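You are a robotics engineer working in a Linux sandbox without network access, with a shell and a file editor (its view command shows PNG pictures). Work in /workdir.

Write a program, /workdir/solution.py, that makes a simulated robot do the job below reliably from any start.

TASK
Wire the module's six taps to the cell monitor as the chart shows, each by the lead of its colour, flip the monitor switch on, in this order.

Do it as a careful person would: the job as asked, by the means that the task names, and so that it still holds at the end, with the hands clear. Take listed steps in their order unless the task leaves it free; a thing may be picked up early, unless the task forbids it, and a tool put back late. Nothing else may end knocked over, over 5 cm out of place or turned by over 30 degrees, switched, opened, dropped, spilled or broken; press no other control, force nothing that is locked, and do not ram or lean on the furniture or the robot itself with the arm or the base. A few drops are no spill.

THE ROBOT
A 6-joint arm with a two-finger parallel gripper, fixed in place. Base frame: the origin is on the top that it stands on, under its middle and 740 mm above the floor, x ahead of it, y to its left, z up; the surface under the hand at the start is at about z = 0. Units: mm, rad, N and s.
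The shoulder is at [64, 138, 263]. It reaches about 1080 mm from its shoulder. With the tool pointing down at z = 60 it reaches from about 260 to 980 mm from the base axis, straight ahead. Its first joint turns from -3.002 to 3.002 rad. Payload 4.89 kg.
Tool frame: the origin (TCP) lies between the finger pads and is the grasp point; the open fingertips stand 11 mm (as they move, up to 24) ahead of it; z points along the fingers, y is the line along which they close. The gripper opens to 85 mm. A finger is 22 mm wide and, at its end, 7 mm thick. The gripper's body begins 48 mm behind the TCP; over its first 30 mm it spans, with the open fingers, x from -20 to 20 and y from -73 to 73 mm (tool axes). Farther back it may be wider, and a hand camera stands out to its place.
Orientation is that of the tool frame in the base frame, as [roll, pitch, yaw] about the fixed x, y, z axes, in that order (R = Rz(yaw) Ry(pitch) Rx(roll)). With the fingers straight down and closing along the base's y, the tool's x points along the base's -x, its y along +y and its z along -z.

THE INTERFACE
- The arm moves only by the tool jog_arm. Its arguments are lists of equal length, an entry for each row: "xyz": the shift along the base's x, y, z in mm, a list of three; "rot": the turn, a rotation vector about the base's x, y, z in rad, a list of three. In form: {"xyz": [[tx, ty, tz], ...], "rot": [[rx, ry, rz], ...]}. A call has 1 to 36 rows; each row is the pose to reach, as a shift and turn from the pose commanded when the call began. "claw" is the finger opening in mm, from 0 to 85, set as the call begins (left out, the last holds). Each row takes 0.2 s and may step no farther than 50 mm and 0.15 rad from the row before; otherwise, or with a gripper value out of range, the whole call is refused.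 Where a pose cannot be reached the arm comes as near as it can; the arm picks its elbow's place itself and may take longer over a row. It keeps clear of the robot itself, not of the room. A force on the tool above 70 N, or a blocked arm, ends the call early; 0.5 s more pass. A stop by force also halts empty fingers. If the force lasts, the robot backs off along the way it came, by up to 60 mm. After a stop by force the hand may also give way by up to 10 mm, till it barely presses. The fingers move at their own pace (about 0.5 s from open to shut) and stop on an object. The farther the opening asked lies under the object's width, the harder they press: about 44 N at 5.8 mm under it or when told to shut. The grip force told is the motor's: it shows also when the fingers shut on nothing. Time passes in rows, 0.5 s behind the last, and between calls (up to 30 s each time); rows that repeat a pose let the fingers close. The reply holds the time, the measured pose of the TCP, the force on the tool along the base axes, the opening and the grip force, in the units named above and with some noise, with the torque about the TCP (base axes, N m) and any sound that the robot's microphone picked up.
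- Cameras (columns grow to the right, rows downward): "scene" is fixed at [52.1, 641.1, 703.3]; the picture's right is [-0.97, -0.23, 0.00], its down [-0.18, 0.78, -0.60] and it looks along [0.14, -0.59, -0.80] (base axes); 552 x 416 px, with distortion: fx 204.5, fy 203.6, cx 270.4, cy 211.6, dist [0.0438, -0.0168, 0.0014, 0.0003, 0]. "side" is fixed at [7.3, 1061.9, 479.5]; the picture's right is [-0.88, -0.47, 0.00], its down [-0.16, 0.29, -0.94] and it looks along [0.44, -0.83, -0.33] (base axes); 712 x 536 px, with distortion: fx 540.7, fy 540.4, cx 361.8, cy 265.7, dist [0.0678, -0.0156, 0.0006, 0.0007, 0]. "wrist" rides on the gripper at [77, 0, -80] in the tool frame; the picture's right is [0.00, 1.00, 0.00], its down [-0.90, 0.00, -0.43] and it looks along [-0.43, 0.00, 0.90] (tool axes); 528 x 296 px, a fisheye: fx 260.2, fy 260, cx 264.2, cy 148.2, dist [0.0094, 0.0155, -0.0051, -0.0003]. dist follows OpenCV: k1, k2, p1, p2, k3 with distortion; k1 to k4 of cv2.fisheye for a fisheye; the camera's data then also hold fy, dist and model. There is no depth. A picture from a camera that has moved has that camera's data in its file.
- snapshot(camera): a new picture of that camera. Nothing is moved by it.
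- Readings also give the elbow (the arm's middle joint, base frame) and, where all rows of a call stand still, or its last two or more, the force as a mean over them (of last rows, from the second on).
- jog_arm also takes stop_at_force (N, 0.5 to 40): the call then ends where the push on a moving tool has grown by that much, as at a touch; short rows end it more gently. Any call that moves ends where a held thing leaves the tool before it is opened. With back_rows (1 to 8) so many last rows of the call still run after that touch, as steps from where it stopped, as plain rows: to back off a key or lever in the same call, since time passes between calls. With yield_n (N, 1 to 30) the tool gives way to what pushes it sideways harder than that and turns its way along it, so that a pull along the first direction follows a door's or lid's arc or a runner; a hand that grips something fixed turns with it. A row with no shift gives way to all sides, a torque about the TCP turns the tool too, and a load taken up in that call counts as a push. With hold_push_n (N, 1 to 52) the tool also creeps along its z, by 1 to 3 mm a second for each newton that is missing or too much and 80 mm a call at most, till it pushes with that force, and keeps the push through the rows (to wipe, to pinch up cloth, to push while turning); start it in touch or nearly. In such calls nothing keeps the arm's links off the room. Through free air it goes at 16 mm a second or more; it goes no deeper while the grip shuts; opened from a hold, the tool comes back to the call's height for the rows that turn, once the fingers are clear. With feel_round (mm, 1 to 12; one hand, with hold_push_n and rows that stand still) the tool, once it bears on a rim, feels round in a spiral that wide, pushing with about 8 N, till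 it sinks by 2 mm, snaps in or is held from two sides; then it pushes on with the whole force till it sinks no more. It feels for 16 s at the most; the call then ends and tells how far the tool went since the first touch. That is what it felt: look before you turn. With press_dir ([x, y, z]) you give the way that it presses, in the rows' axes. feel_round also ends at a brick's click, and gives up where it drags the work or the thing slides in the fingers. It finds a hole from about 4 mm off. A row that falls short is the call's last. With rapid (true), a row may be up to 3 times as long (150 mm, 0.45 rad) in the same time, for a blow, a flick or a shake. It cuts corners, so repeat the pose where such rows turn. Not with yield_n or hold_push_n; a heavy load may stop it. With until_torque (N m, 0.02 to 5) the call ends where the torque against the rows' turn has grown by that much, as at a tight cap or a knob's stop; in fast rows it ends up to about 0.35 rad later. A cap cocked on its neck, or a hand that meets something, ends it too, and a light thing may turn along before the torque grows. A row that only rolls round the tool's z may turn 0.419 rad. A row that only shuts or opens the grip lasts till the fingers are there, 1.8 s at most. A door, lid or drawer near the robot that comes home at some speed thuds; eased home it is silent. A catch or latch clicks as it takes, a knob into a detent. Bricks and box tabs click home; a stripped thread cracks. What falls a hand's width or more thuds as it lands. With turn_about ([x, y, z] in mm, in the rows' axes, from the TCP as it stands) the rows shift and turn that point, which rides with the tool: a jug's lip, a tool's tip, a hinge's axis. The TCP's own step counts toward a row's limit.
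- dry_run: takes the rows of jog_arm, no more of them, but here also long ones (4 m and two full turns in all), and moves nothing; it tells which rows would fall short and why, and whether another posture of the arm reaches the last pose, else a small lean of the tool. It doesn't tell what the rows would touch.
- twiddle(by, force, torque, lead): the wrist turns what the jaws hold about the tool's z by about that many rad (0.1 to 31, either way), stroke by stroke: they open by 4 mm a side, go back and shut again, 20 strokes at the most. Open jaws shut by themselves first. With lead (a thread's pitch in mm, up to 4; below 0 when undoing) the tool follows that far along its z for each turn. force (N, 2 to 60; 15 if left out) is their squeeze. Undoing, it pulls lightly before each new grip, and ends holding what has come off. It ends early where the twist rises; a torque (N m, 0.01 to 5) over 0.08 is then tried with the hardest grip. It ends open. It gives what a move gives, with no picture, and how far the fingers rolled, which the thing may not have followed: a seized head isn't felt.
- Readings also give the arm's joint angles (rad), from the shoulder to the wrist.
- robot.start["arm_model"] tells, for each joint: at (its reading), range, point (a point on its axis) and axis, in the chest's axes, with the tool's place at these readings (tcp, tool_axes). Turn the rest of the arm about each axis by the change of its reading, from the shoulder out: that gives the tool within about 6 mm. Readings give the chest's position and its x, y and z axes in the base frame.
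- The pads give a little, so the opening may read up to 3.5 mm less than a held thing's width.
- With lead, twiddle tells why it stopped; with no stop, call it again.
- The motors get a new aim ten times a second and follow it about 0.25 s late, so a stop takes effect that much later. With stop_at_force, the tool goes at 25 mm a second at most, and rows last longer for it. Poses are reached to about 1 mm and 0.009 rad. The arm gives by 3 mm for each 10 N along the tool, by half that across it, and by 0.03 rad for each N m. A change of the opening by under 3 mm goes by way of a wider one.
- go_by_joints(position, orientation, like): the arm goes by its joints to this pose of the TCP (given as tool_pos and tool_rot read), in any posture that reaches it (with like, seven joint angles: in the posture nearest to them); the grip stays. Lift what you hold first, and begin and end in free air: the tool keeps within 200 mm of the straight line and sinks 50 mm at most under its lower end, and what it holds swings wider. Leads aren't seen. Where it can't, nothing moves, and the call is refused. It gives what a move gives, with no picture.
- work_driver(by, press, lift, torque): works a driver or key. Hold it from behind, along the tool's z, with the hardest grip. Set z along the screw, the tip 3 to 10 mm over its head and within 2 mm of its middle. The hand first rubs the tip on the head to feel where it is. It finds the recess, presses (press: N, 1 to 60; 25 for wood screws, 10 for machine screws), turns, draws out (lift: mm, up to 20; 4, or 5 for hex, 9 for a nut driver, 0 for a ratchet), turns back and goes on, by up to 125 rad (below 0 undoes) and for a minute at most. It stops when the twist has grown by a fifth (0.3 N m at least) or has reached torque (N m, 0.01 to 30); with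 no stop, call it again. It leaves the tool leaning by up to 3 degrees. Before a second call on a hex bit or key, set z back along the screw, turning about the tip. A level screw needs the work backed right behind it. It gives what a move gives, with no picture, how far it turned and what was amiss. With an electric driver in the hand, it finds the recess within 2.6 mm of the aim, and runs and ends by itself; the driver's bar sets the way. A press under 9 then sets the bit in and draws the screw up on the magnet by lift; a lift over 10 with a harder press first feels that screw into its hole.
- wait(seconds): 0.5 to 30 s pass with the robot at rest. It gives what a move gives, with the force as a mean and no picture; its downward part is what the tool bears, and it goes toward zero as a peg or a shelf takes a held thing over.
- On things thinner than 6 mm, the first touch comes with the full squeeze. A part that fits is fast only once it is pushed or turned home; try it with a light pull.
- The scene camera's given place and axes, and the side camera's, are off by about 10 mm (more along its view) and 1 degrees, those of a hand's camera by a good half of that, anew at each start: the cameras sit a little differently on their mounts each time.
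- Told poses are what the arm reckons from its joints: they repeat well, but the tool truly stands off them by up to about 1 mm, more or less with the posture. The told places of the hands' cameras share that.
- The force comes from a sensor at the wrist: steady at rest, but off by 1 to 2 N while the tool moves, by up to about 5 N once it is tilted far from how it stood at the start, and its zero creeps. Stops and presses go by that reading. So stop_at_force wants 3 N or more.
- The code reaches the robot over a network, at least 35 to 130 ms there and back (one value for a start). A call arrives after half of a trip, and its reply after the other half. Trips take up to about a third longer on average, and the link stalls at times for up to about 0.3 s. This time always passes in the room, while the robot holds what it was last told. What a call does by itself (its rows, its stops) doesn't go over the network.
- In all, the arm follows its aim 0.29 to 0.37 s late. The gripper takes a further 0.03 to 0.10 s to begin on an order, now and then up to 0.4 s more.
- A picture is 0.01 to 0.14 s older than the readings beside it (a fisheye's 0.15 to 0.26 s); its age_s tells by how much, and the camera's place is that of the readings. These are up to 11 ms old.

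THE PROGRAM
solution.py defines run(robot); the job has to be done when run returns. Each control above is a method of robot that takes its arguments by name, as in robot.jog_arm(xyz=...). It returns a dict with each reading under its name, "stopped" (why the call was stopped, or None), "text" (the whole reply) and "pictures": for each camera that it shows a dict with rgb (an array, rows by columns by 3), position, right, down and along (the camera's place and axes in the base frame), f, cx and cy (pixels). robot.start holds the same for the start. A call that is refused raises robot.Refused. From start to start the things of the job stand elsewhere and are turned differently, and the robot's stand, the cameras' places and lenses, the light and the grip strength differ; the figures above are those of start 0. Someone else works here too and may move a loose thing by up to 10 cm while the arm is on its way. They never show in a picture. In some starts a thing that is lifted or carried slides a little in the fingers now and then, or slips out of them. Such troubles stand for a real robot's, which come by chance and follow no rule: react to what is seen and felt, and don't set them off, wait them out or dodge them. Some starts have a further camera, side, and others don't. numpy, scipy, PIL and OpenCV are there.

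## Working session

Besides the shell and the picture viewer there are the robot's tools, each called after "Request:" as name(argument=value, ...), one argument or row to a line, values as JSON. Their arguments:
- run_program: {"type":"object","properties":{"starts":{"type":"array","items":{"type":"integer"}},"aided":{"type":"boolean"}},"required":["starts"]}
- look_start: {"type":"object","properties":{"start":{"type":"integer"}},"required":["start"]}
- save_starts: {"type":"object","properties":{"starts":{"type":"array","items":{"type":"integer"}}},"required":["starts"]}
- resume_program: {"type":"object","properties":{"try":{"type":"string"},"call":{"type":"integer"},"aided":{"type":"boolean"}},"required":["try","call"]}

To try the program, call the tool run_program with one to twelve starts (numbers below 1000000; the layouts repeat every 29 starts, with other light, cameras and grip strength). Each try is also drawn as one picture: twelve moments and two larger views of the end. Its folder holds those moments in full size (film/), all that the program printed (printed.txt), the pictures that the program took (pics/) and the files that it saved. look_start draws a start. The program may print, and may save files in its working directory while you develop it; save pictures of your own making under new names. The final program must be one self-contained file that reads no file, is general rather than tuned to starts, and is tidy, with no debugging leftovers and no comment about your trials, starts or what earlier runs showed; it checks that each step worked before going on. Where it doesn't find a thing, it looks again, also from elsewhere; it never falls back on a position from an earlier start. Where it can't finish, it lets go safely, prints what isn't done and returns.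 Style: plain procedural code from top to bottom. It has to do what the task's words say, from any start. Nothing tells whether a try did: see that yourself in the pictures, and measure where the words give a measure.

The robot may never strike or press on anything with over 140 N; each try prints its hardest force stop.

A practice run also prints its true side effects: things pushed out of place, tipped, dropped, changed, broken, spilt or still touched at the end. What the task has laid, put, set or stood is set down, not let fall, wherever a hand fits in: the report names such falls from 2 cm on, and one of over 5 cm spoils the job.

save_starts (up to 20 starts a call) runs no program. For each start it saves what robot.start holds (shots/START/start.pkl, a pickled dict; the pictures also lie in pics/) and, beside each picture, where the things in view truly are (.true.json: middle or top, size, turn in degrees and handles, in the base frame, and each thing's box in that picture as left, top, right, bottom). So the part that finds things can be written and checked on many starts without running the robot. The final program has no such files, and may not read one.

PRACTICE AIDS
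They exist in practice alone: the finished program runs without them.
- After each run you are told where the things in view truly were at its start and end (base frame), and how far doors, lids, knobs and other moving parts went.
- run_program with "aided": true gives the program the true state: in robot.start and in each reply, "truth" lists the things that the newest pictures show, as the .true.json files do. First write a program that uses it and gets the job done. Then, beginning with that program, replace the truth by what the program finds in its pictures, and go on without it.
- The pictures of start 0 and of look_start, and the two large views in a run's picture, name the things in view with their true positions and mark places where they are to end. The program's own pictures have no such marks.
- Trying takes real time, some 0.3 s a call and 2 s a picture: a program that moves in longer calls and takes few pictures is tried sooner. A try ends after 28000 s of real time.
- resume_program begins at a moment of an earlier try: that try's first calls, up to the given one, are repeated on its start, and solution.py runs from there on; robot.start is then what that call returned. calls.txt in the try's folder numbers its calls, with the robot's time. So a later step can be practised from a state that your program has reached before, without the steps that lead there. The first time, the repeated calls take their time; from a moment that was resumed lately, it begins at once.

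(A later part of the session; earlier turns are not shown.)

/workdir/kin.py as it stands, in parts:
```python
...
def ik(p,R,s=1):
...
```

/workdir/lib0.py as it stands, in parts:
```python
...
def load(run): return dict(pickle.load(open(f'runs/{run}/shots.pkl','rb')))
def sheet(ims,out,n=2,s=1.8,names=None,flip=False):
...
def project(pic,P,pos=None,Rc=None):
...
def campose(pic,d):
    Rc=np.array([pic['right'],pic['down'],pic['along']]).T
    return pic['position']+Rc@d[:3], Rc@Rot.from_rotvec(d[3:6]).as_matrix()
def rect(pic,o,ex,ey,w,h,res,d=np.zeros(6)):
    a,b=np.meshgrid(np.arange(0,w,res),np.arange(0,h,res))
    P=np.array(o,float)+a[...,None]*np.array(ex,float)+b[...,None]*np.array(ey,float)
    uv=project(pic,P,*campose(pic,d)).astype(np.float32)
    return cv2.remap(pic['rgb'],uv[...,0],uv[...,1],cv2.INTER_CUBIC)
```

View /workdir/pics/a.png

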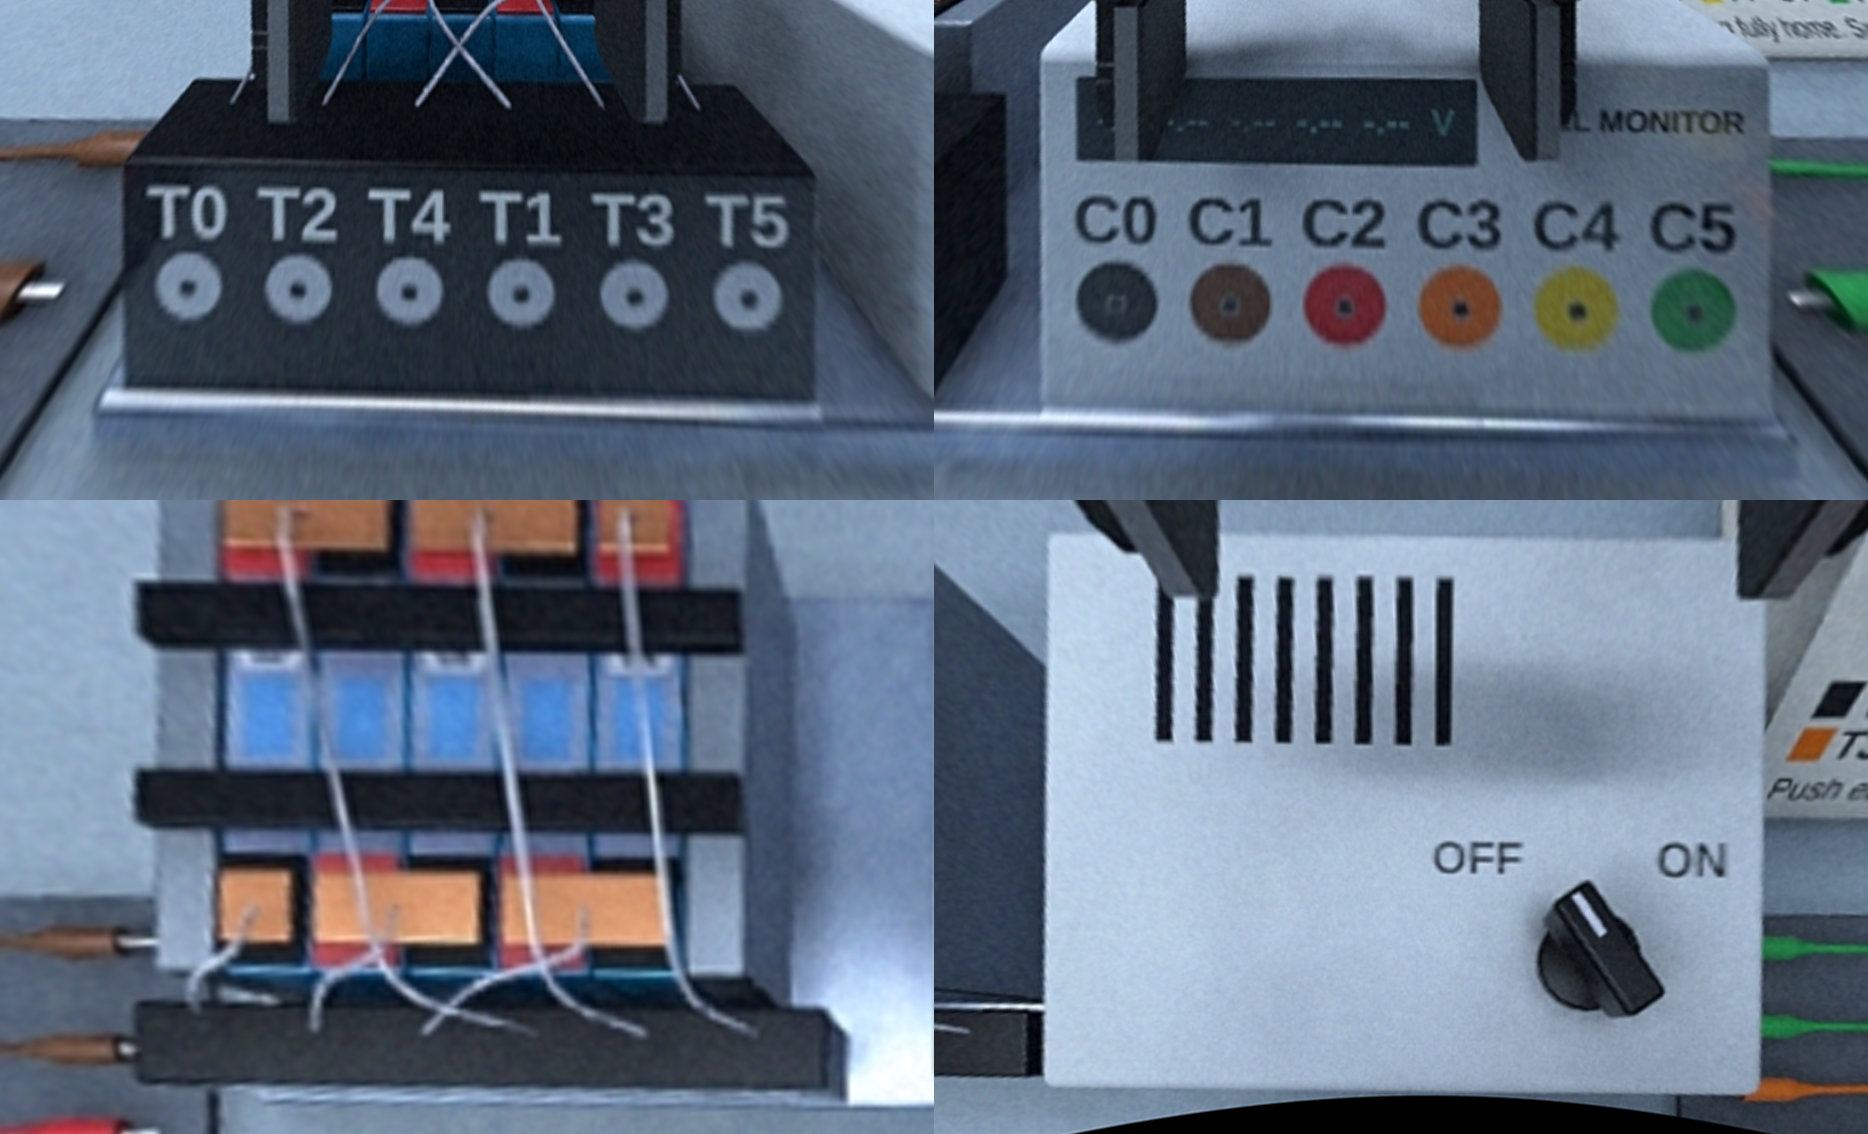

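```bash
cd /workdir; cat > geo3.py <<'E'
from lib0 import *
np.set_printoptions(suppress=True,precision=2,linewidth=200)
L=load('005_start0');S={k:v['pictures']['wrist'] for k,v in L.items()};d=np.load('d5.npy')
def grid(im,res,step=10):
    im=im.copy()
    for a in np.arange(0,2000,step/res): 
        cv2.line(im,(int(a),0),(int(a),8),(255,255,0));cv2.line(im,(0,int(a)),(8,int(a)),(255,255,0))
    return im
a=grid(rect(S['j'],[280,460,14],[1,0,0],[0,-1,0],70,70,.1,d),.1)
b=grid(rect(S['a'],[280,460,14],[1,0,0],[0,-1,0],70,70,.1,d),.1)
c=grid(rect(S['i'],[425,-20,148],[0,-1,0],[-1,0,0],70,70,.1,d),.1)
e=grid(rect(S['h'],[425,-20,148],[0,-1,0],[-1,0,0],70,70,.1,d),.1)
Image.fromarray(np.vstack([np.hstack([a,b]),np.hstack([c,e])])).save('pics/a.png')
O={'c':((0,532),dict(M1=(757,958),M2=(88,944))),
'd':((950,532),dict(M1=(1577,968),M2=(1063,686),M3=(1028,962),K=(1126,925))),
'h':((0,1064),dict(M1=(794,1103),M2=(216,1094),M3=(278,1460),M4=(718,1452),K=(359,1226),V1=(482,1350),V2=(683,1348),V3=(482,1445))),
'i':((950,1064),dict(M3=(1148,1300),M4=(1485,1552),M1=(1741,1371),K=(1457,1198),V1=(1413,1356),V2=(1535,1467),V3=(1335,1423)))}
from scipy.optimize import least_squares
for n in sorted({n for o,D in O.values() for n in D}):
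    f=lambda P:np.concatenate([project(S[k],P,*campose(S[k],d))-((np.array(D[n])-o+.5)/1.8-.5) for k,(o,D) in O.items() if n in D])
    s=least_squares(f,[400,0,120.]);print(n,s.x,np.abs(s.fun).max().round(1))
E
python3 geo3.py; grep -A0 -E "^(m|n|o) " runs/005_start0/printed.txt | head -0
```

```text
K [390.16 -49.84 151.63] 0.6
M1 [343.72 107.67 122.91] 3.3
M2 [ 342.68 -107.33  123.85] 1.9
M3 [ 505.86 -109.74  127.19] 2.6
M4 [514.26 110.16 120.42] 0.2
V1 [446.75 -12.99 126.6 ] 0.1
V2 [451.4   74.29 121.23] 0.6
V3 [495.11 -13.39 126.45] 0.2
```

View /workdir/pics/a.png

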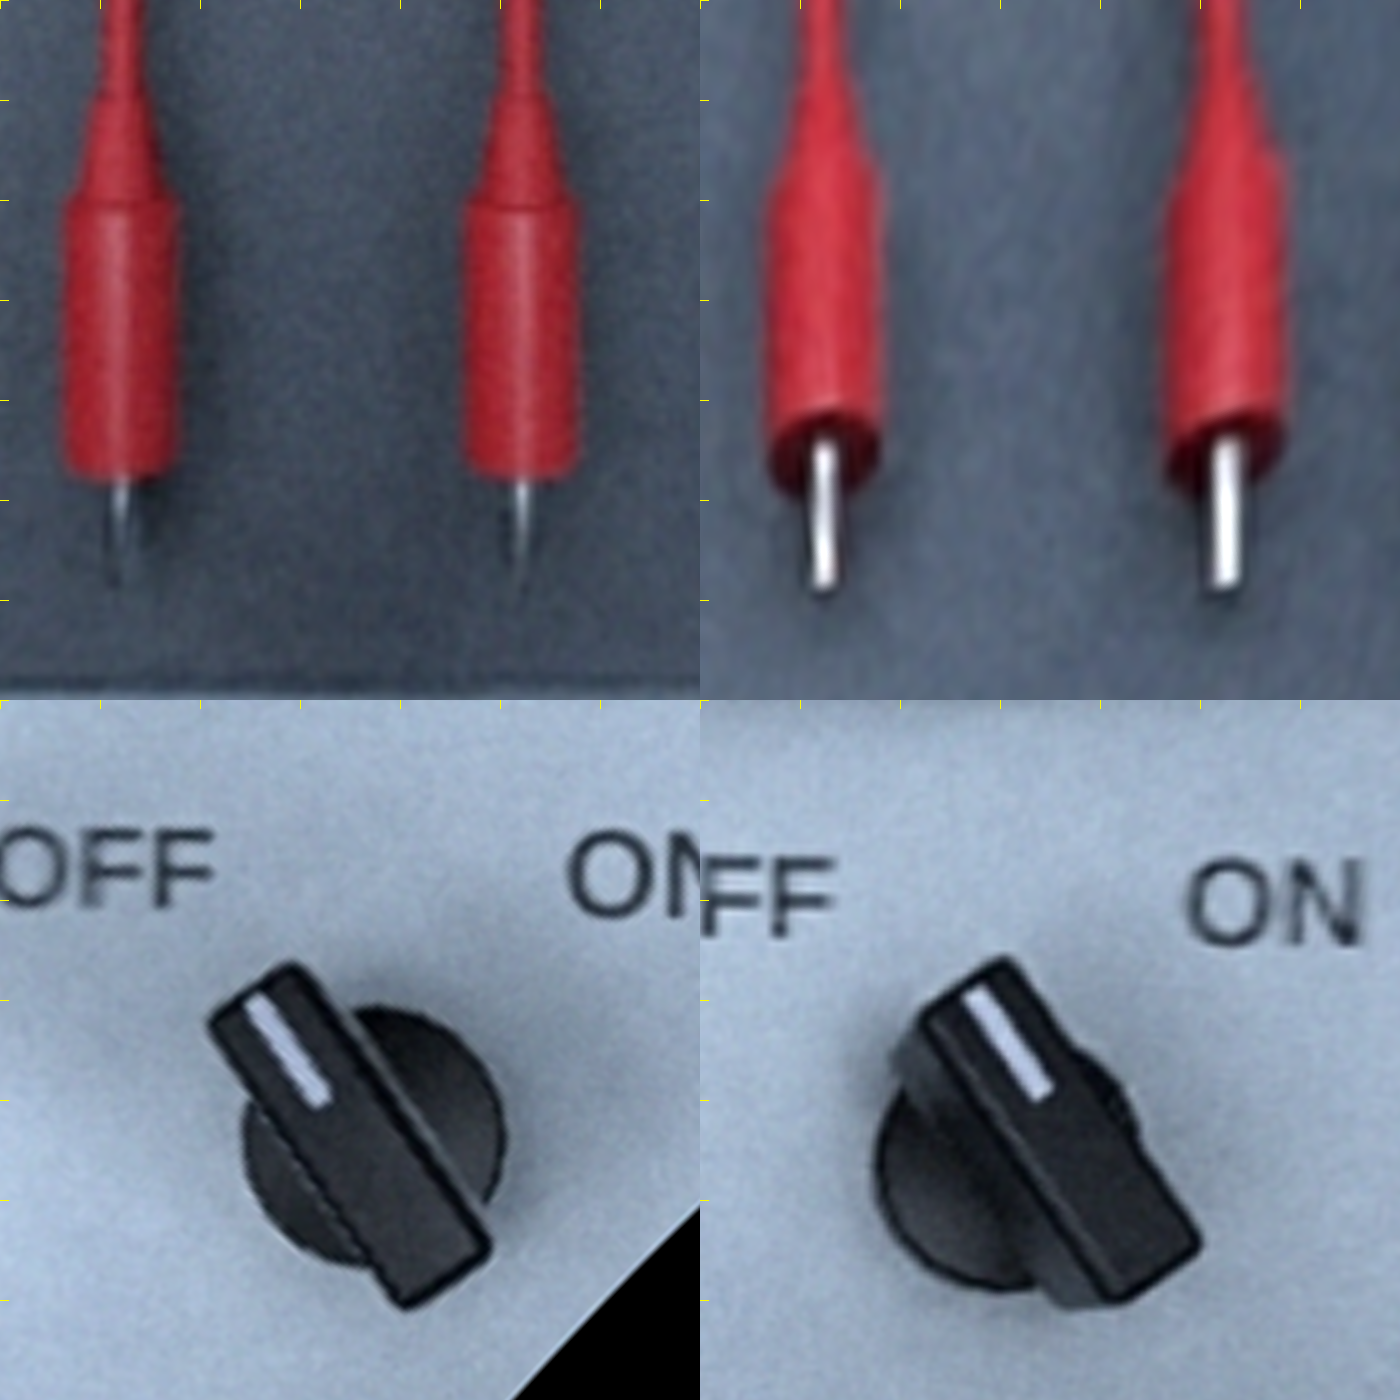

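```bash
cd /workdir; cat > exp_head.py <<'E'
import numpy as np, pickle
from scipy.spatial.transform import Rotation as Rot
np.set_printoptions(suppress=True,precision=2,linewidth=200)
def hand(yaw,pitch=0,roll=0):
    return (Rot.from_euler('z',yaw)*Rot.from_euler('x',roll)*Rot.from_euler('y',-pitch)).as_matrix()@np.diag([-1.,1,-1])
st={};shots=[]
def meas(r): return np.array(r['tool_pos'],float),Rot.from_euler('xyz',r['tool_rot']).as_matrix()
def init(robot):
    st['robot']=robot;st['p'],st['R']=meas(robot.start)
def go(p,R=None,step=35,hold=2,quiet=False,**kw):
    p=np.array(p,float);R=st['R'] if R is None else R
    d=p-st['p']; rv=Rot.from_matrix(R@st['R'].T).as_rotvec()
    n=int(max(1,np.ceil(np.linalg.norm(d)/step),np.ceil(np.linalg.norm(rv)/0.14)))
    f=np.r_[np.arange(1,n+1)/n,[1]*hold]
    r=st['robot'].jog_arm(xyz=[list(d*a) for a in f],rot=[list(rv*a) for a in f],**kw)
    st['p'],st['R']=p,R
    if 'out of reach' in r['text'] or r['stopped']: st['p'],st['R']=meas(r)
    mp,mR=meas(r)
    if not quiet: print('->',p,'err',mp-p,Rot.from_matrix(mR@R.T).as_rotvec()*1000,'F',r.get('mean force',r['contact_force']),'T',r['ft_torque'],'gap',r['finger_gap'],r['finger_force'],r['stopped'] or '',[l for l in r['text'].split('\n') if l.startswith(('heard','out of'))] or '')
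    return r
def settle(p,R):
    r=go(p,R)
    for i in range(2):
        mp,mR=meas(r);r=go(st['p']+p-mp,R@mR.T@st['R'],quiet=True)
    mp,mR=meas(r);print('settled',mp-p,Rot.from_matrix(mR@R.T).as_rotvec()*1000)
    return r
def snap(tag,cam='wrist'):
    r=st['robot'].snapshot(camera=cam); shots.append((tag,r))
    print('SNAP',tag,[(t['name'],t['centre'],t.get('yaw'),t.get('tilt')) for t in r.get('truth',[]) if st.get('watch','~') in t['name'] and 'plug' in t['name']])
    pickle.dump(shots,open('shots.pkl','wb'));return r
E
cp exp_head.py solution.py; cat >> solution.py <<'E'
def run(robot):
    init(robot);st['watch']='black'
    go([300,400,200],hand(0),claw=24)
    R=hand(-np.pi/2)
    go([220,437,70],R)
    settle(np.array([220,437,45.]),R)
    go(st['p']-[0,0,11.5],step=5)
    snap('pre')
    go(st['p'],claw=0,hold=3);snap('grip')
    go(st['p']+[0,0,70],step=15);snap('lift')
    psi=-0.0105;R=hand(psi);n=np.array([np.cos(psi),np.sin(psi),0]);t=np.array([-n[1],n[0],0]);up=np.array([0,0,1.])
    H=np.array([345.76,335.57,50.])+up*19.5-22*n
    go(H-30*n+[0,0,35],R,step=20);snap('high')
    settle(H-19*n,R);snap('front')
    base=st['p'].copy()
    for k in range(1,15):
        r=go(base+n*(2+1.5*k))
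        if abs(r['mean force'][0])>30: break
    snap('in')
    for j in range(k-1,-1,-1): go(base+n*(2+1.5*j))
    go(base);snap('out')
    for off in ([1,0],[-1,0],[0,1],[0,-1],[2,0],[-2,0],[0,2],[0,-2]):
        print('OFF',off)
        o=off[0]*t+off[1]*up
        go(base+o,quiet=True)
        go(base+o+12*n,step=1,stop_at_force=10)
        go(base+o,quiet=True)
    snap('end')
E
```

```text
(no output)
```

Request:
run_program(
  starts=[0],
  aided=true,
)

```text
start 0: the program ran to its end; ended at 102 s after 73 calls; force stops 0; side effects: sl black lead a is still touched; picture: runs/007_start0/film.png
truly, at the start (base frame, mm): black lead middle [240.0, 561.0, 10.0]; black plug middle [220.0, 424.0, 14.0], turned -180.0 degrees; black plug middle [260.0, 424.0, 14.0], turned 180.0 degrees; brown lead middle [384.0, 561.0, 10.0]; brown plug middle [364.0, 424.0, 14.0], turned -180.0 degrees; brown plug middle [404.0, 424.0, 14.0], turned 180.0 degrees; red lead middle [312.0, 561.0, 10.0]; red plug middle [292.0, 424.0, 14.0], turned -180.0 degrees; red plug middle [332.0, 424.0, 14.0], turned 180.0 degrees; orange lead middle [312.0, -311.0, 10.0]; orange plug middle [292.0, -174.0, 14.0], turned 0.0 degrees; orange plug middle [332.0, -174.0, 14.0], turned 0.0 degrees; yellow lead middle [240.0, -311.0, 10.0]; yellow plug middle [220.0, -174.0, 14.0], turned 0.0 degrees; yellow plug middle [260.0, -174.0, 14.0], turned 0.0 degrees; green lead middle [384.0, -311.0, 10.0]
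truly, at the end (base frame, mm): black lead middle [170.0, 395.0, 15.0]; black plug middle [318.0, 336.0, 46.0], turned -90.0 degrees; black plug middle [272.0, 424.0, 14.0], turned -134.0 degrees; brown lead middle [384.0, 561.0, 10.0]; brown plug middle [364.0, 424.0, 14.0], turned -180.0 degrees; brown plug middle [404.0, 424.0, 14.0], turned 180.0 degrees; red lead middle [312.0, 561.0, 10.0]; red plug middle [292.0, 424.0, 14.0], turned -178.0 degrees; red plug middle [332.0, 424.0, 14.0], turned 180.0 degrees; orange lead middle [312.0, -311.0, 10.0]; orange plug middle [292.0, -174.0, 14.0], turned 0.0 degrees; orange plug middle [332.0, -174.0, 14.0], turned 0.0 degrees; yellow lead middle [240.0, -311.0, 10.0]; yellow plug middle [220.0, -174.0, 14.0], turned 0.0 degrees; yellow plug middle [260.0, -174.0, 14.0], turned 0.0 degrees; green lead middle [384.0, -311.0, 10.0]
11.6 43.2  ['heard: pop']
-> [308.59 336.26  69.1 ] err [ 0.41 -0.16 -0.  ] [-0.43 -2.   -2.27] F [-0.55, -0.82, -0.1] T [0.01, -0.02, -0.03] gap 11.6 43.8  
-> [307.09 336.28  69.1 ] err [ 0.31 -0.48 -0.1 ] [-0.43 -2.   -2.27] F [0.16, -0.12, -0.01] T [0.05, 0.04, 0.0] gap 11.6 44.0  
-> [305.09 336.3   69.1 ] err [ 0.01 -0.1  -0.5 ] [-0.43 -2.   -2.27] F [0.04, -0.17, -0.2] T [0.02, 0.03, -0.01] gap 11.6 44.0  
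SNAP out [('black plug', [318.0, 336.0, 49.0], -90.0, 92), ('black plug', [272.0, 424.0, 14.0], -135.0, 90)]
OFF [1, 0]
-> [317.1  337.18  69.1 ] err [-7.7  -0.98 -0.1 ] [-4.39  3.04 -6.25] F [-1.4, -1.4, 0.5] T [-0.01, -0.06, -0.06] gap 11.6 44.2 stopped in row 9: the force on the tool changed by as much as was asked; the commanded pose now lies on the row's line, as far along as the tool got 
OFF [-1, 0]
-> [317.08 335.18  69.1 ] err [-1.38  0.02 -0.1 ] [-1.02 -1.99  6.01] F [-5.96, -2.33, 1.64] T [-0.06, -0.02, -0.09] gap 11.6 43.5  
OFF [0, 1]
-> [317.09 336.18  70.1 ] err [-7.59  0.12 -0.7 ] [2.07 5.98 0.98] F [-0.5, -1.6, -0.5] T [0.02, 0.02, -0.06] gap 11.6 43.2 stopped in row 9: the force on the tool changed by as much as was asked; the commanded pose now lies on the row's line, as far along as the tool got 
OFF [0, -1]
-> [317.09 336.18  68.1 ] err [-8.19 -0.08  1.  ] [-2.04 -3.98  5.02] F [-1.1, -1.3, 1.1] T [-0.02, -0.01, -0.06] gap 11.6 43.3 stopped in row 9: the force on the tool changed by as much as was asked; the commanded pose now lies on the row's line, as far along as the tool got 
OFF [2, 0]
-> [317.11 338.18  69.1 ] err [-9.21  0.92 -0.6 ] [ 3.99 -2.02  0.97] F [-1.3, -0.1, 0.2] T [0.0, -0.02, -0.02] gap 11.6 43.9 stopped in row 8: the force on the tool changed by as much as was asked; the commanded pose now lies on the row's line, as far along as the tool got 
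OFF [-2, 0]
-> [317.07 334.18  69.1 ] err [-1.27  0.52  0.4 ] [1.01 3.   3.99] F [-5.35, 1.96, 1.06] T [0.04, 0.06, 0.07] gap 11.6 43.9  
OFF [0, 2]
-> [317.09 336.18  71.1 ] err [-1.89 -1.28 -1.2 ] [-2.93 11.02 -0.96] F [-4.17, -1.0, -3.49] T [0.06, 0.19, -0.02] gap 11.6 43.9  
OFF [0, -2]
-> [317.09 336.18  67.1 ] err [-8.49 -0.48  1.5 ] [-1.01 -1.99  0.01] F [-0.8, -1.0, 1.5] T [0.06, -0.04, -0.03] gap 11.6 43.9 stopped in row 8: the force on the tool changed by as much as was asked; the commanded pose now lies on the row's line, as far along as the tool got 
SNAP end [('black plug', [318.0, 336.0, 46.0], -90.0, 91), ('black plug', [272.0, 424.0, 14.0], -134.0, 90)]
```

```bash
cd /workdir; head -48 runs/007_start0/printed.txt | cut -c1-230; python3 -c "
from lib0 import *
S=load('007_start0');k=list(S)[1:7]
sheet([S[a]['pictures']['wrist']['rgb'] for a in k],'pics/a.png',names=k,s=1.6)"
```

```text
-> [300. 400. 200.] err [-0.1  0.1  0.1] [1.59 0.   0.41] F [0.05, 0.31, 0.07] T [0.06, 0.02, 0.0] gap 23.6 0.0  
-> [220. 437.  70.] err [0.3 0.4 0.6] [-5.    3.59  2.19] F [0.09, 0.11, 0.16] T [0.04, 0.06, 0.0] gap 23.6 0.1  
-> [220. 437.  45.] err [ 0.2 -0.3  0.6] [ 2.   -1.59  2.2 ] F [0.08, 0.07, 0.19] T [0.03, 0.02, 0.01] gap 23.6 0.0  
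settled [-0.2  0.7  0.5] [-7.98  5.62 -6.82]
-> [219.8 437.7  33.5] err [0.3 0.1 0.7] [-3.98  2.44 -2.41] F [0.13, -0.18, 0.38] T [0.02, 0.01, 0.0] gap 23.6 0.0  
SNAP pre [('black plug', [220.0, 424.0, 14.0], -180.0, 90), ('black plug', [260.0, 424.0, 14.0], 180.0, 90)]
-> [219.8 437.7  33.5] err [0.3 0.1 0.8] [-3.98  2.44 -2.41] F [0.13, -0.19, 0.56] T [0.03, 0.03, 0.0] gap 11.6 43.7  
SNAP grip [('black plug', [220.0, 424.0, 14.0], 180.0, 90), ('black plug', [260.0, 424.0, 14.0], 180.0, 90)]
-> [219.8 437.7 103.5] err [ 0.1 -0.2  0.5] [-2.99  0.44 -2.4 ] F [-0.13, -0.49, -0.02] T [0.07, 0.01, -0.01] gap 11.6 43.2  
SNAP lift [('black plug', [220.0, 424.0, 83.0], 180.0, 90), ('black plug', [261.0, 424.0, 14.0], -180.0, 90)]
-> [293.76 336.12 104.5 ] err [ 0.14 -0.32  0.  ] [ 0.57 -2.01 -2.09] F [-0.1, -0.06, -0.22] T [0.03, -0.03, -0.02] gap 11.6 43.5  
SNAP high [('black plug', [307.0, 335.0, 84.0], -91.0, 90), ('black plug', [272.0, 424.0, 14.0], -136.0, 90)]
-> [304.76 336.    69.5 ] err [-0.16 -0.2   0.2 ] [ 0.57 -2.01 -2.09] F [0.06, -0.18, -0.04] T [0.05, -0.06, 0.01] gap 11.6 43.3  
settled [0.94 0.1  0.  ] [-1.57  2.02  1.91]
SNAP front [('black plug', [318.0, 335.0, 49.0], -91.0, 89), ('black plug', [272.0, 424.0, 14.0], -135.0, 90)]
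-> [308.59 336.26  69.1 ] err [-0.29 -0.36  0.4 ] [-0.43 -1.   -2.27] F [-2.39, -0.02, 0.64] T [0.0, 0.0, -0.01] gap 11.6 43.9  
-> [310.09 336.25  69.1 ] err [-1.49 -0.35  0.5 ] [-2.41  1.02 -4.26] F [-6.23, -1.18, 1.61] T [0.0, 0.02, -0.06] gap 11.6 43.9  
-> [311.59 336.23  69.1 ] err [-2.49 -0.03  0.7 ] [-2.38  5.02 -4.26] F [-9.3, -2.12, 2.69] T [-0.04, 0.06, -0.11] gap 11.6 44.0  
-> [313.09 336.22  69.1 ] err [-3.69 -0.32  0.5 ] [-0.38  5.   -2.27] F [-13.25, -0.42, 5.04] T [-0.03, 0.06, -0.05] gap 11.6 43.8  
-> [314.59 336.2   69.1 ] err [-0.29 -1.    0.6 ] [-2.43 -0.98 -4.27] F [-3.44, -1.37, 0.81] T [-0.04, -0.02, -0.04] gap 11.6 43.4  
-> [316.09 336.19  69.1 ] err [-1.09 -0.89  0.4 ] [-2.43 -0.98 -4.27] F [-4.16, -1.54, 0.98] T [0.03, -0.06, -0.05] gap 11.6 43.5  
-> [317.59 336.17  69.1 ] err [-1.49 -0.97  0.5 ] [-2.41  1.02 -6.26] F [-7.08, -1.9, 1.85] T [-0.03, -0.04, -0.07] gap 11.6 43.4  
-> [319.09 336.15  69.1 ] err [-2.49 -0.95  0.5 ] [-2.39  3.02 -6.26] F [-8.72, -1.83, 2.08] T [-0.03, 0.0, -0.08] gap 11.6 43.9  
-> [320.59 336.14  69.1 ] err [-3.39 -0.84  0.7 ] [-2.38  4.02 -6.26] F [-10.7, -2.28, 2.8] T [-0.06, 0.08, -0.09] gap 11.6 43.4  
-> [322.09 336.12  69.1 ] err [-2.49 -0.52  0.5 ] [-4.37  5.04 -7.25] F [-9.82, -3.09, 2.69] T [-0.07, 0.07, -0.11] gap 11.6 43.4  
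-> [323.59 336.11  69.1 ] err [-2.69 -0.81  0.8 ] [-2.37  5.02 -6.26] F [-9.51, -2.82, 2.1] T [-0.08, 0.08, -0.1] gap 11.6 43.5  ['heard: snap']
-> [325.09 336.09  69.1 ] err [-3.49 -0.89  0.7 ] [-2.35  7.02 -6.26] F [-11.43, -2.81, 2.56] T [-0.06, 0.08, -0.09] gap 11.6 44.2  
-> [326.59 336.08  69.1 ] err [-4.79 -0.88  0.8 ] [-4.32 11.04 -6.23] F [-15.94, -2.93, 4.08] T [-0.04, 0.16, -0.1] gap 11.6 43.4  
-> [328.09 336.06  69.1 ] err [-6.19 -0.86  0.6 ] [-5.29 14.05 -6.21] F [-19.33, -3.97, 7.03] T [-0.06, 0.24, -0.13] gap 11.6 44.1  
SNAP in [('black plug', [334.0, 335.0, 50.0], -91.0, 91), ('black plug', [272.0, 424.0, 14.0], -135.0, 90)]
-> [326.59 336.08  69.1 ] err [-4.69 -0.88  0.6 ] [-4.3  13.04 -6.23] F [-16.01, -3.12, 3.98] T [-0.09, 0.2, -0.12] gap 11.6 43.6  
-> [325.09 336.09  69.1 ] err [-3.29 -0.89  0.5 ] [-4.31 12.04 -6.23] F [-13.1, -2.47, 2.94] T [-0.04, 0.18, -0.1] gap 11.6 43.7  
-> [323.59 336.11  69.1 ] err [-1.89 -1.01  0.4 ] [-0.37  6.   -4.27] F [-7.9, -1.6, 1.11] T [-0.03, 0.19, -0.06] gap 11.6 44.3  
-> [322.09 336.12  69.1 ] err [-0.49 -0.92  0.3 ] [-4.39  3.04 -7.25] F [-4.12, -3.8, 0.58] T [-0.01, 0.03, -0.11] gap 11.6 43.7  
-> [320.59 336.14  69.1 ] err [ 0.91 -0.94  0.2 ] [-2.44 -1.98 -5.27] F [1.59, -2.44, -0.9] T [0.0, 0.02, -0.08] gap 11.6 43.7  
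-> [319.09 336.15  69.1 ] err [ 2.41 -0.95 -0.1 ] [-0.48 -6.   -6.27] F [5.15, -1.57, -1.59] T [0.0, -0.07, -0.05] gap 11.6 44.3  
-> [317.59 336.17  69.1 ] err [ 3.81 -0.77 -0.2 ] [-4.51 -8.96 -8.28] F [8.9, -3.63, -2.11] T [-0.01, -0.08, -0.12] gap 11.6 43.7  
-> [316.09 336.19  69.1 ] err [ 3.41 -0.79 -0.1 ] [-2.51 -8.98 -8.28] F [10.07, -2.58, -2.5] T [-0.06, -0.09, -0.09] gap 11.6 44.3  
-> [314.59 336.2   69.1 ] err [ 3.91 -0.8  -0.3 ] [-2.51 -8.98 -8.28] F [10.35, -3.18, -2.07] T [-0.02, -0.05, -0.12] gap 11.6 43.4  
-> [313.09 336.22  69.1 ] err [ 1.41 -0.82  0.1 ] [-2.48 -5.98 -6.27] F [4.39, -2.94, -0.59] T [0.06, -0.04, -0.11] gap 11.6 43.7  
-> [311.59 336.23  69.1 ] err [ 1.41 -0.73 -0.  ] [-2.48 -5.98 -6.27] F [2.97, -1.89, -0.62] T [0.01, -0.04, -0.07] gap 11.6 43.8  
-> [310.09 336.25  69.1 ] err [ 0.41 -0.75 -0.  ] [-2.44 -1.98 -6.27] F [0.39, -2.68, 0.45] T [-0.01, -0.03, -0.1] gap 11.6 43.2  ['heard: pop']
-> [308.59 336.26  69.1 ] err [ 0.41 -0.16 -0.  ] [-0.43 -2.   -2.27] F [-0.55, -0.82, -0.1] T [0.01, -0.02, -0.03] gap 11.6 43.8  
-> [307.09 336.28  69.1 ] err [ 0.31 -0.48 -0.1 ] [-0.43 -2.   -2.27] F [0.16, -0.12, -0.01] T [0.05, 0.04, 0.0] gap 11.6 44.0  
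-> [305.09 336.3   69.1 ] err [ 0.01 -0.1  -0.5 ] [-0.43 -2.   -2.27] F [0.04, -0.17, -0.2] T [0.02, 0.03, -0.01] gap 11.6 44.0  
SNAP out [('black plug', [318.0, 336.0, 49.0], -90.0, 92), ('black plug', [272.0, 424.0, 14.0], -135.0, 90)]
OFF [1, 0]
-> [317.1  337.18  69.1 ] err [-7.7  -0.98 -0.1 ] [-4.39  3.04 -6.25] F [-1.4, -1.4, 0.5] T [-0.01, -0.06, -0.06] gap 11.6 44.2 stopped in row 9: the force on the tool changed by as much as was asked; the commanded pose now lies o
```

View /workdir/pics/a.png

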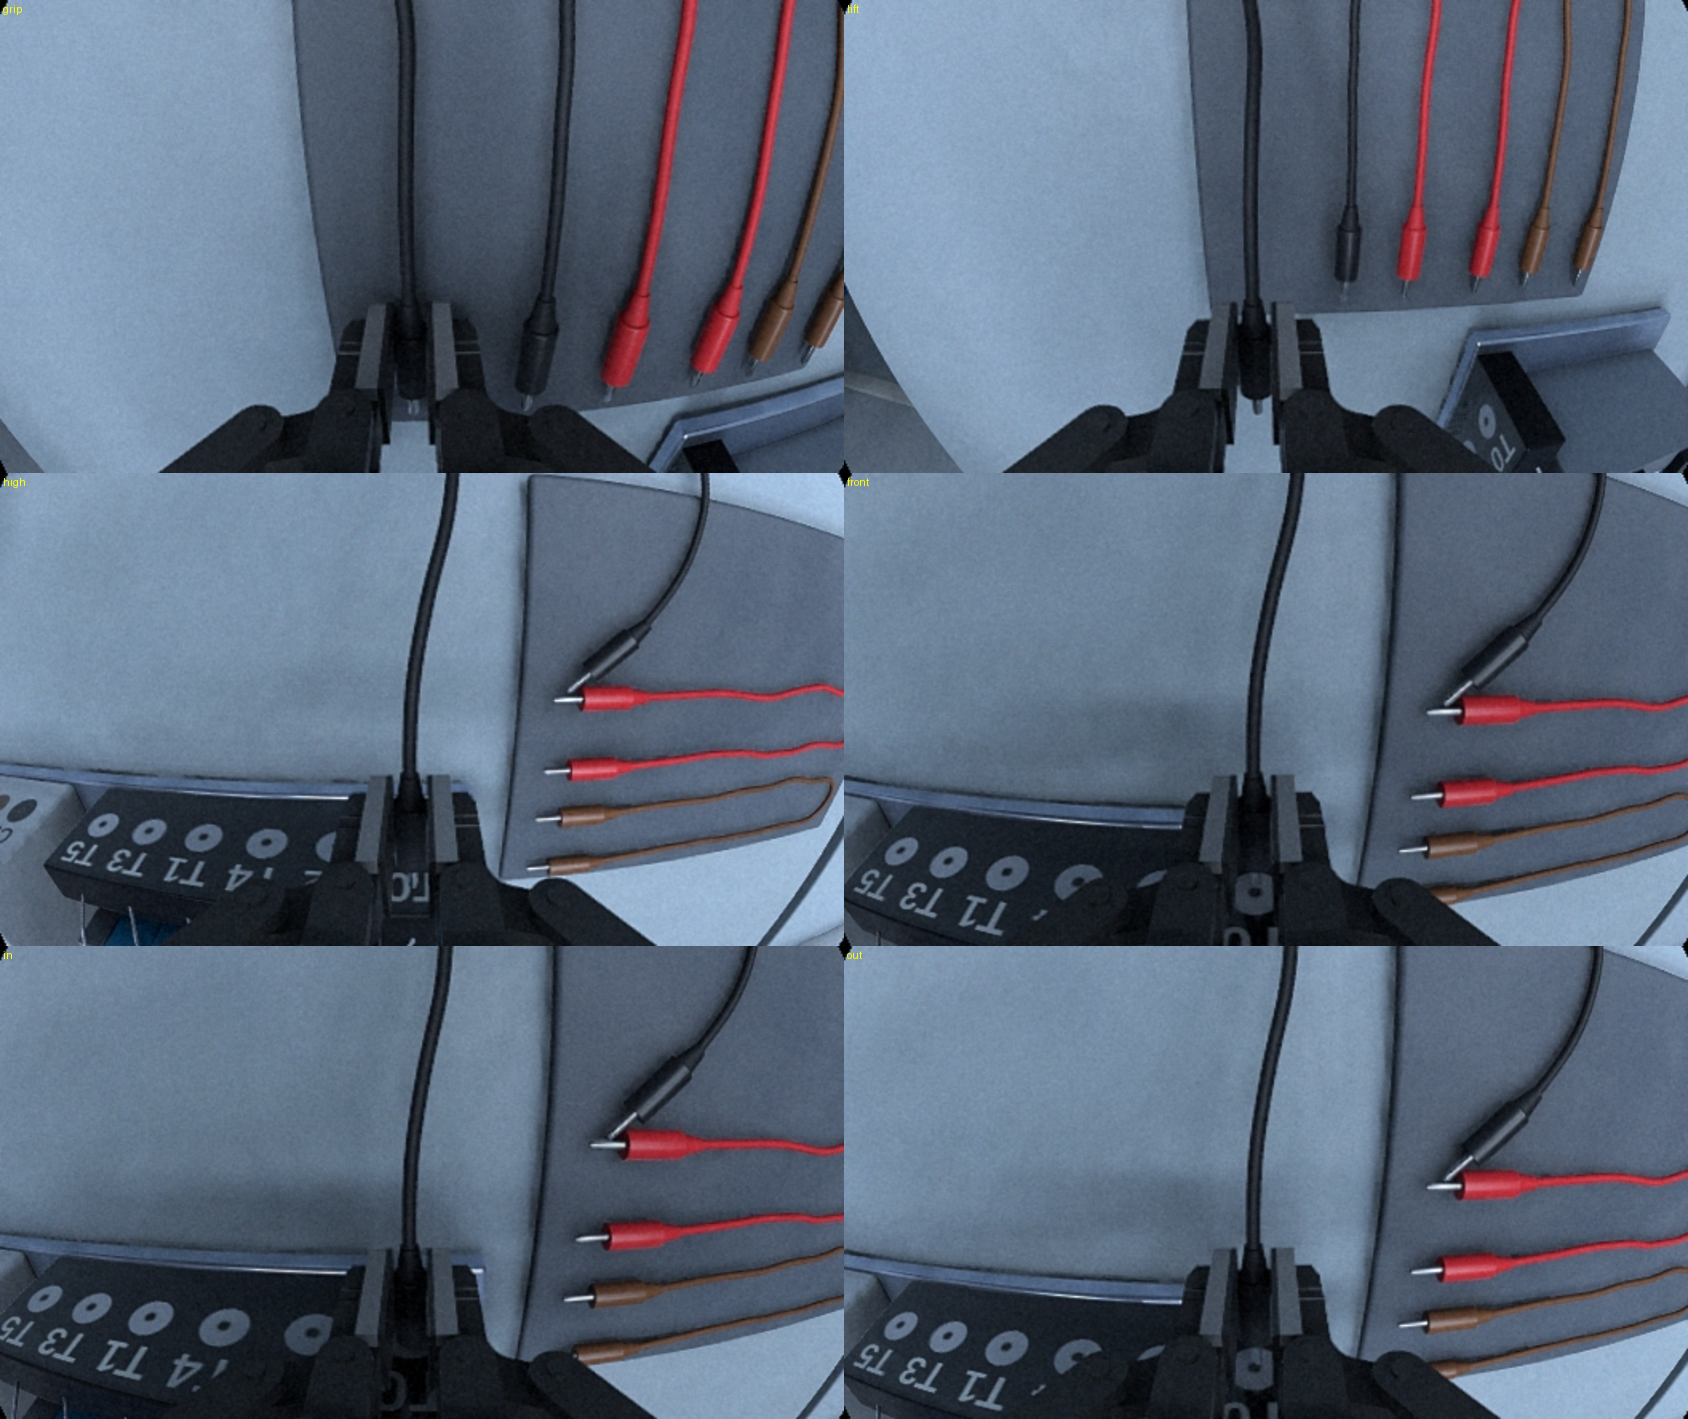

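```bash
cd /workdir; cat > c1.py <<'E'
from kin import *
def need(jx,dy,pitch,sg):
    for d in range(0,60):
        R=hand(0,np.radians(pitch),sg*np.radians(d))
        p=np.array([342-40-jx+60,dy,50.])-19*R[:,2]
        k=ik(p,R)
        if k is not None and np.hypot(k[1],k[2])>=155: return d
print('roll>0 leans wrist toward',-hand(0,0,.3)[:,2],'pitch>0',-hand(0,.3,0)[:,2])
for jx in (60,42):
  for pitch in (-4,-2,0,5):
    print(jx,pitch,[(dy,need(jx,dy,pitch,1),need(jx,dy,pitch,-1)) for dy in range(-150,151,25)])
E
python3 c1.py
```

```text
roll>0 leans wrist toward [-0.         -0.29552021  0.95533649] pitch>0 [-0.29552021 -0.          0.95533649]
60 -4 [(-150, 0, 0), (-125, 0, 0), (-100, 1, 51), (-75, 5, 48), (-50, 10, 42), (-25, 14, 35), (0, 19, 28), (25, 24, 21), (50, 29, 13), (75, 35, 7), (100, 41, 1), (125, 0, 0), (150, 0, 0)]
60 -2 [(-150, 0, 0), (-125, 1, 55), (-100, 5, 55), (-75, 10, 52), (-50, 14, 46), (-25, 19, 40), (0, 24, 33), (25, 29, 26), (50, 35, 19), (75, 41, 12), (100, 46, 6), (125, 0, 0), (150, 0, 0)]
60 0 [(-150, 0, 0), (-125, 4, 56), (-100, 9, 57), (-75, 13, 55), (-50, 18, 50), (-25, 23, 44), (0, 28, 37), (25, 34, 30), (50, 39, 23), (75, 45, 17), (100, 51, 10), (125, 56, 5), (150, 0, 0)]
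60 5 [(-150, 6, 56), (-125, 11, 58), (-100, 16, 59), (-75, 21, None), (-50, 26, 57), (-25, 31, 52), (0, 37, 46), (25, 43, 39), (50, 49, 32), (75, 54, 25), (100, None, 19), (125, None, 13), (150, None, 7)]
42 -4 [(-150, 0, 0), (-125, 0, 0), (-100, 0, 0), (-75, 0, 0), (-50, 0, 0), (-25, 1, 21), (0, 4, 12), (25, 5, 1), (50, 0, 0), (75, 0, 0), (100, 0, 0), (125, 0, 0), (150, 0, 0)]
42 -2 [(-150, 0, 0), (-125, 0, 0), (-100, 0, 0), (-75, 1, 42), (-50, 5, 36), (-25, 10, 29), (0, 14, 22), (25, 19, 15), (50, 24, 8), (75, 30, 1), (100, 0, 0), (125, 0, 0), (150, 0, 0)]
42 0 [(-150, 0, 0), (-125, 0, 0), (-100, 2, 49), (-75, 6, 46), (-50, 11, 41), (-25, 16, 35), (0, 21, 28), (25, 26, 21), (50, 31, 15), (75, 37, 8), (100, 43, 2), (125, 0, 0), (150, 0, 0)]
42 5 [(-150, 1, 52), (-125, 6, 54), (-100, 11, 54), (-75, 16, 53), (-50, 21, 50), (-25, 26, 45), (0, 31, 39), (25, 37, 33), (50, 43, 26), (75, 48, 19), (100, 54, 13), (125, 59, 7), (150, None, 2)]
```

```bash
cd /workdir; cp exp_head.py solution.py; cat >> solution.py <<'E'
def run(robot):
    init(robot);st['watch']='black'
    psi=-0.0105;n=np.array([np.cos(psi),np.sin(psi),0]);t=np.array([-n[1],n[0],0]);up=np.array([0,0,1.])
    O=np.array([342.25,0,50.])
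    go([300,100,200],hand(0),claw=12)
    for y,roll,pitch in ((85,-15,0),(51,-24,0),(17,33,0),(-17,26,0),(-51,19,0),(-85,13,0),(-85,30,0),(267,0,0),(267,-20,0),(267,0,10),(267,0,-5)):
        R=hand(psi,np.radians(pitch),np.radians(roll));H=O+y*t-19*R[:,2]
        go(H-36*n+[0,0,110],R,quiet=True);r=go(H-36*n,quiet=True)
        if 'out of reach' in r['text']: print('short')
        r=go(H-8*n,step=2,stop_at_force=4,quiet=True)
        print(y,roll,pitch,'contact at',(meas(r)[0]-H)@n,r['contact_force'],r['ft_torque'])
        go(H-36*n,quiet=True);go(H-36*n+[0,0,110],quiet=True)
    go([300,400,200],hand(0),claw=24,quiet=True)
    R=hand(-np.pi/2)
    go([220,435,70],R,quiet=True)
    go([220,435,33.5],step=8)
    go(st['p'],claw=0,hold=3)
    go(st['p']+[0,0,70],step=15,quiet=True)
    R=hand(psi)
    H=np.array([345.76,335.57,50.])+up*19.5-22*n
    go(H-30*n+[0,0,35],R,step=20,quiet=True)
    base=H-17*n
    for off in ([0,0],[2.5,0],[-2.5,0],[0,2.5],[0,-2.5]):
        print('OFF',off)
        o=off[0]*t+off[1]*up
        go(base+o,R);snap('pre%s'%off)
        r=robot.jog_arm(xyz=[[0,0,0]]*3,rot=[[0,0,0]]*3,hold_push_n=16,feel_round=4,press_dir=list(n))
        print(r['text'].split('joint angles')[0].replace('\n','; '),r['text'].split('elbow')[1].replace('\n','; ')[:700]);st['p'],st['R']=meas(r)
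        snap('in%s'%off)
        go(st['p']-22*n,step=4)
E
```

```text
(no output)
```

Request:
run_program(
  starts=[0],
  aided=true,
)

```text
start 0: the program ran to its end; ended at 165 s after 87 calls; force stops 0; side effects: sl black lead a is still touched; picture: runs/008_start0/film.png
truly, at the start (base frame, mm): black lead middle [240.0, 561.0, 10.0]; black plug middle [220.0, 424.0, 14.0], turned -180.0 degrees; black plug middle [260.0, 424.0, 14.0], turned 180.0 degrees; brown lead middle [384.0, 561.0, 10.0]; brown plug middle [364.0, 424.0, 14.0], turned -180.0 degrees; brown plug middle [404.0, 424.0, 14.0], turned 180.0 degrees; red lead middle [312.0, 561.0, 10.0]; red plug middle [292.0, 424.0, 14.0], turned -180.0 degrees; red plug middle [332.0, 424.0, 14.0], turned 180.0 degrees; orange lead middle [312.0, -311.0, 10.0]; orange plug middle [292.0, -174.0, 14.0], turned 0.0 degrees; orange plug middle [332.0, -174.0, 14.0], turned 0.0 degrees; yellow lead middle [240.0, -311.0, 10.0]; yellow plug middle [220.0, -174.0, 14.0], turned 0.0 degrees; yellow plug middle [260.0, -174.0, 14.0], turned 0.0 degrees; green lead middle [384.0, -311.0, 10.0]
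truly, at the end (base frame, mm): black lead middle [166.0, 395.0, 16.0]; black plug middle [312.0, 335.0, 50.0], turned -91.0 degrees; black plug middle [273.0, 423.0, 14.0], turned -133.0 degrees; brown lead middle [384.0, 561.0, 10.0]; brown plug middle [364.0, 424.0, 14.0], turned -180.0 degrees; brown plug middle [404.0, 424.0, 14.0], turned 180.0 degrees; red lead middle [312.0, 561.0, 10.0]; red plug middle [293.0, 424.0, 14.0], turned -178.0 degrees; red plug middle [332.0, 424.0, 14.0], turned 180.0 degrees; orange lead middle [312.0, -311.0, 10.0]; orange plug middle [292.0, -174.0, 14.0], turned 0.0 degrees; orange plug middle [332.0, -174.0, 14.0], turned 0.0 degrees; yellow lead middle [240.0, -311.0, 10.0]; yellow plug middle [220.0, -174.0, 14.0], turned 0.0 degrees; yellow plug middle [260.0, -174.0, 14.0], turned 0.0 degrees; green lead middle [384.0, -311.0, 10.0]
se is now the measured one
SNAP in[-2.5, 0] [('black plug', [334.0, 334.0, 51.0], -91.0, 88), ('black plug', [273.0, 423.0, 14.0], -134.0, 90)]
-> [303.2  334.83  70.3 ] err [ 0.6  -0.03 -0.3 ] [ 1.    2.   -0.05] F [0.03, -0.05, -0.09] T [0.02, -0.05, -0.01] gap 11.2 44.4  ['heard: pop']
OFF [0, 2.5]
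-> [306.76 335.98  72.  ] err [ 0.34 -0.18 -0.1 ] [ 1.57 -2.02 -0.09] F [0.16, -0.28, 0.14] T [0.04, 0.03, -0.01] gap 11.2 43.4  
SNAP pre[0, 2.5] [('black plug', [317.0, 335.0, 53.0], -91.0, 91), ('black plug', [273.0, 423.0, 14.0], -134.0, 90)]
time_s: 154.2; tool_pos: [325.6, 335.4, 70.2]; tool_rot: [-3.137, -0.056, 3.133]; contact_force: [-1.6, 0.0, -0.2]; mean force: [-7.01, -0.14, 0.63]; ft_torque: [0.05, -0.05, 0.01]; finger_gap: 11.2; finger_force: 44.4;  : [171.0, 79.0, 665.9]; joints allow a turn about the tool's z of: [2.443, -3.491]; the tool went since the first touch: [14.4, -0.7, -1.6]; chest position: [0.2, -0.1, 263.2]; chest axes: [[1.0, 0.0, 0.0], [0.0, 1.0, 0.0], [0.0, 0.0, 1.0]]; heard: snap; stopped in row 3: it sank and bears again, or is held from two sides; the commanded pose is now the measured one
SNAP in[0, 2.5] [('black plug', [334.0, 335.0, 51.0], -91.0, 88), ('black plug', [273.0, 423.0, 14.0], -134.0, 90)]
-> [303.6  335.63  70.2 ] err [-0.5  -0.13 -0.2 ] [0.01 1.   0.  ] F [0.2, -0.38, 0.06] T [0.05, 0.0, -0.01] gap 11.2 43.7  ['heard: pop']
OFF [0, -2.5]
-> [306.76 335.98  67.  ] err [ 0.04 -0.48 -0.1 ] [-0.56  3.01  1.91] F [-0.04, -0.2, 0.31] T [0.1, 0.02, -0.01] gap 11.2 43.9  
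SNAP pre[0, -2.5] [('black plug', [317.0, 335.0, 48.0], -91.0, 91), ('black plug', [273.0, 423.0, 14.0], -134.0, 90)]
time_s: 163.0; tool_pos: [325.4, 335.2, 69.7]; tool_rot: [3.138, -0.047, 3.131]; contact_force: [-0.8, 0.4, 0.2]; mean force: [-6.84, -0.26, 1.59]; ft_torque: [0.02, -0.01, 0.0]; finger_gap: 11.2; finger_force: 44.4;  : [171.9, 79.1, 664.9]; joints allow a turn about the tool's z of: [2.443, -3.491]; the tool went since the first touch: [14.1, -0.5, 2.7]; chest position: [0.2, -0.1, 263.2]; chest axes: [[1.0, -0.0001, 0.0], [0.0001, 1.0, 0.0], [0.0, 0.0, 1.0]]; heard: snap; stopped in row 3: it sank and bears again, or is held from two sides; the commanded pose is now the measured one
SNAP in[0, -2.5] [('black plug', [334.0, 335.0, 50.0], -91.0, 89), ('black plug', [273.0, 423.0, 14.0], -134.0, 90)]
-> [303.4  335.43  69.7 ] err [-0.2  -0.33 -0.5 ] [0. 0. 0.] F [0.21, -0.47, -0.03] T [0.05, 0.02, -0.01] gap 11.2 43.8  ['heard: pop']
```

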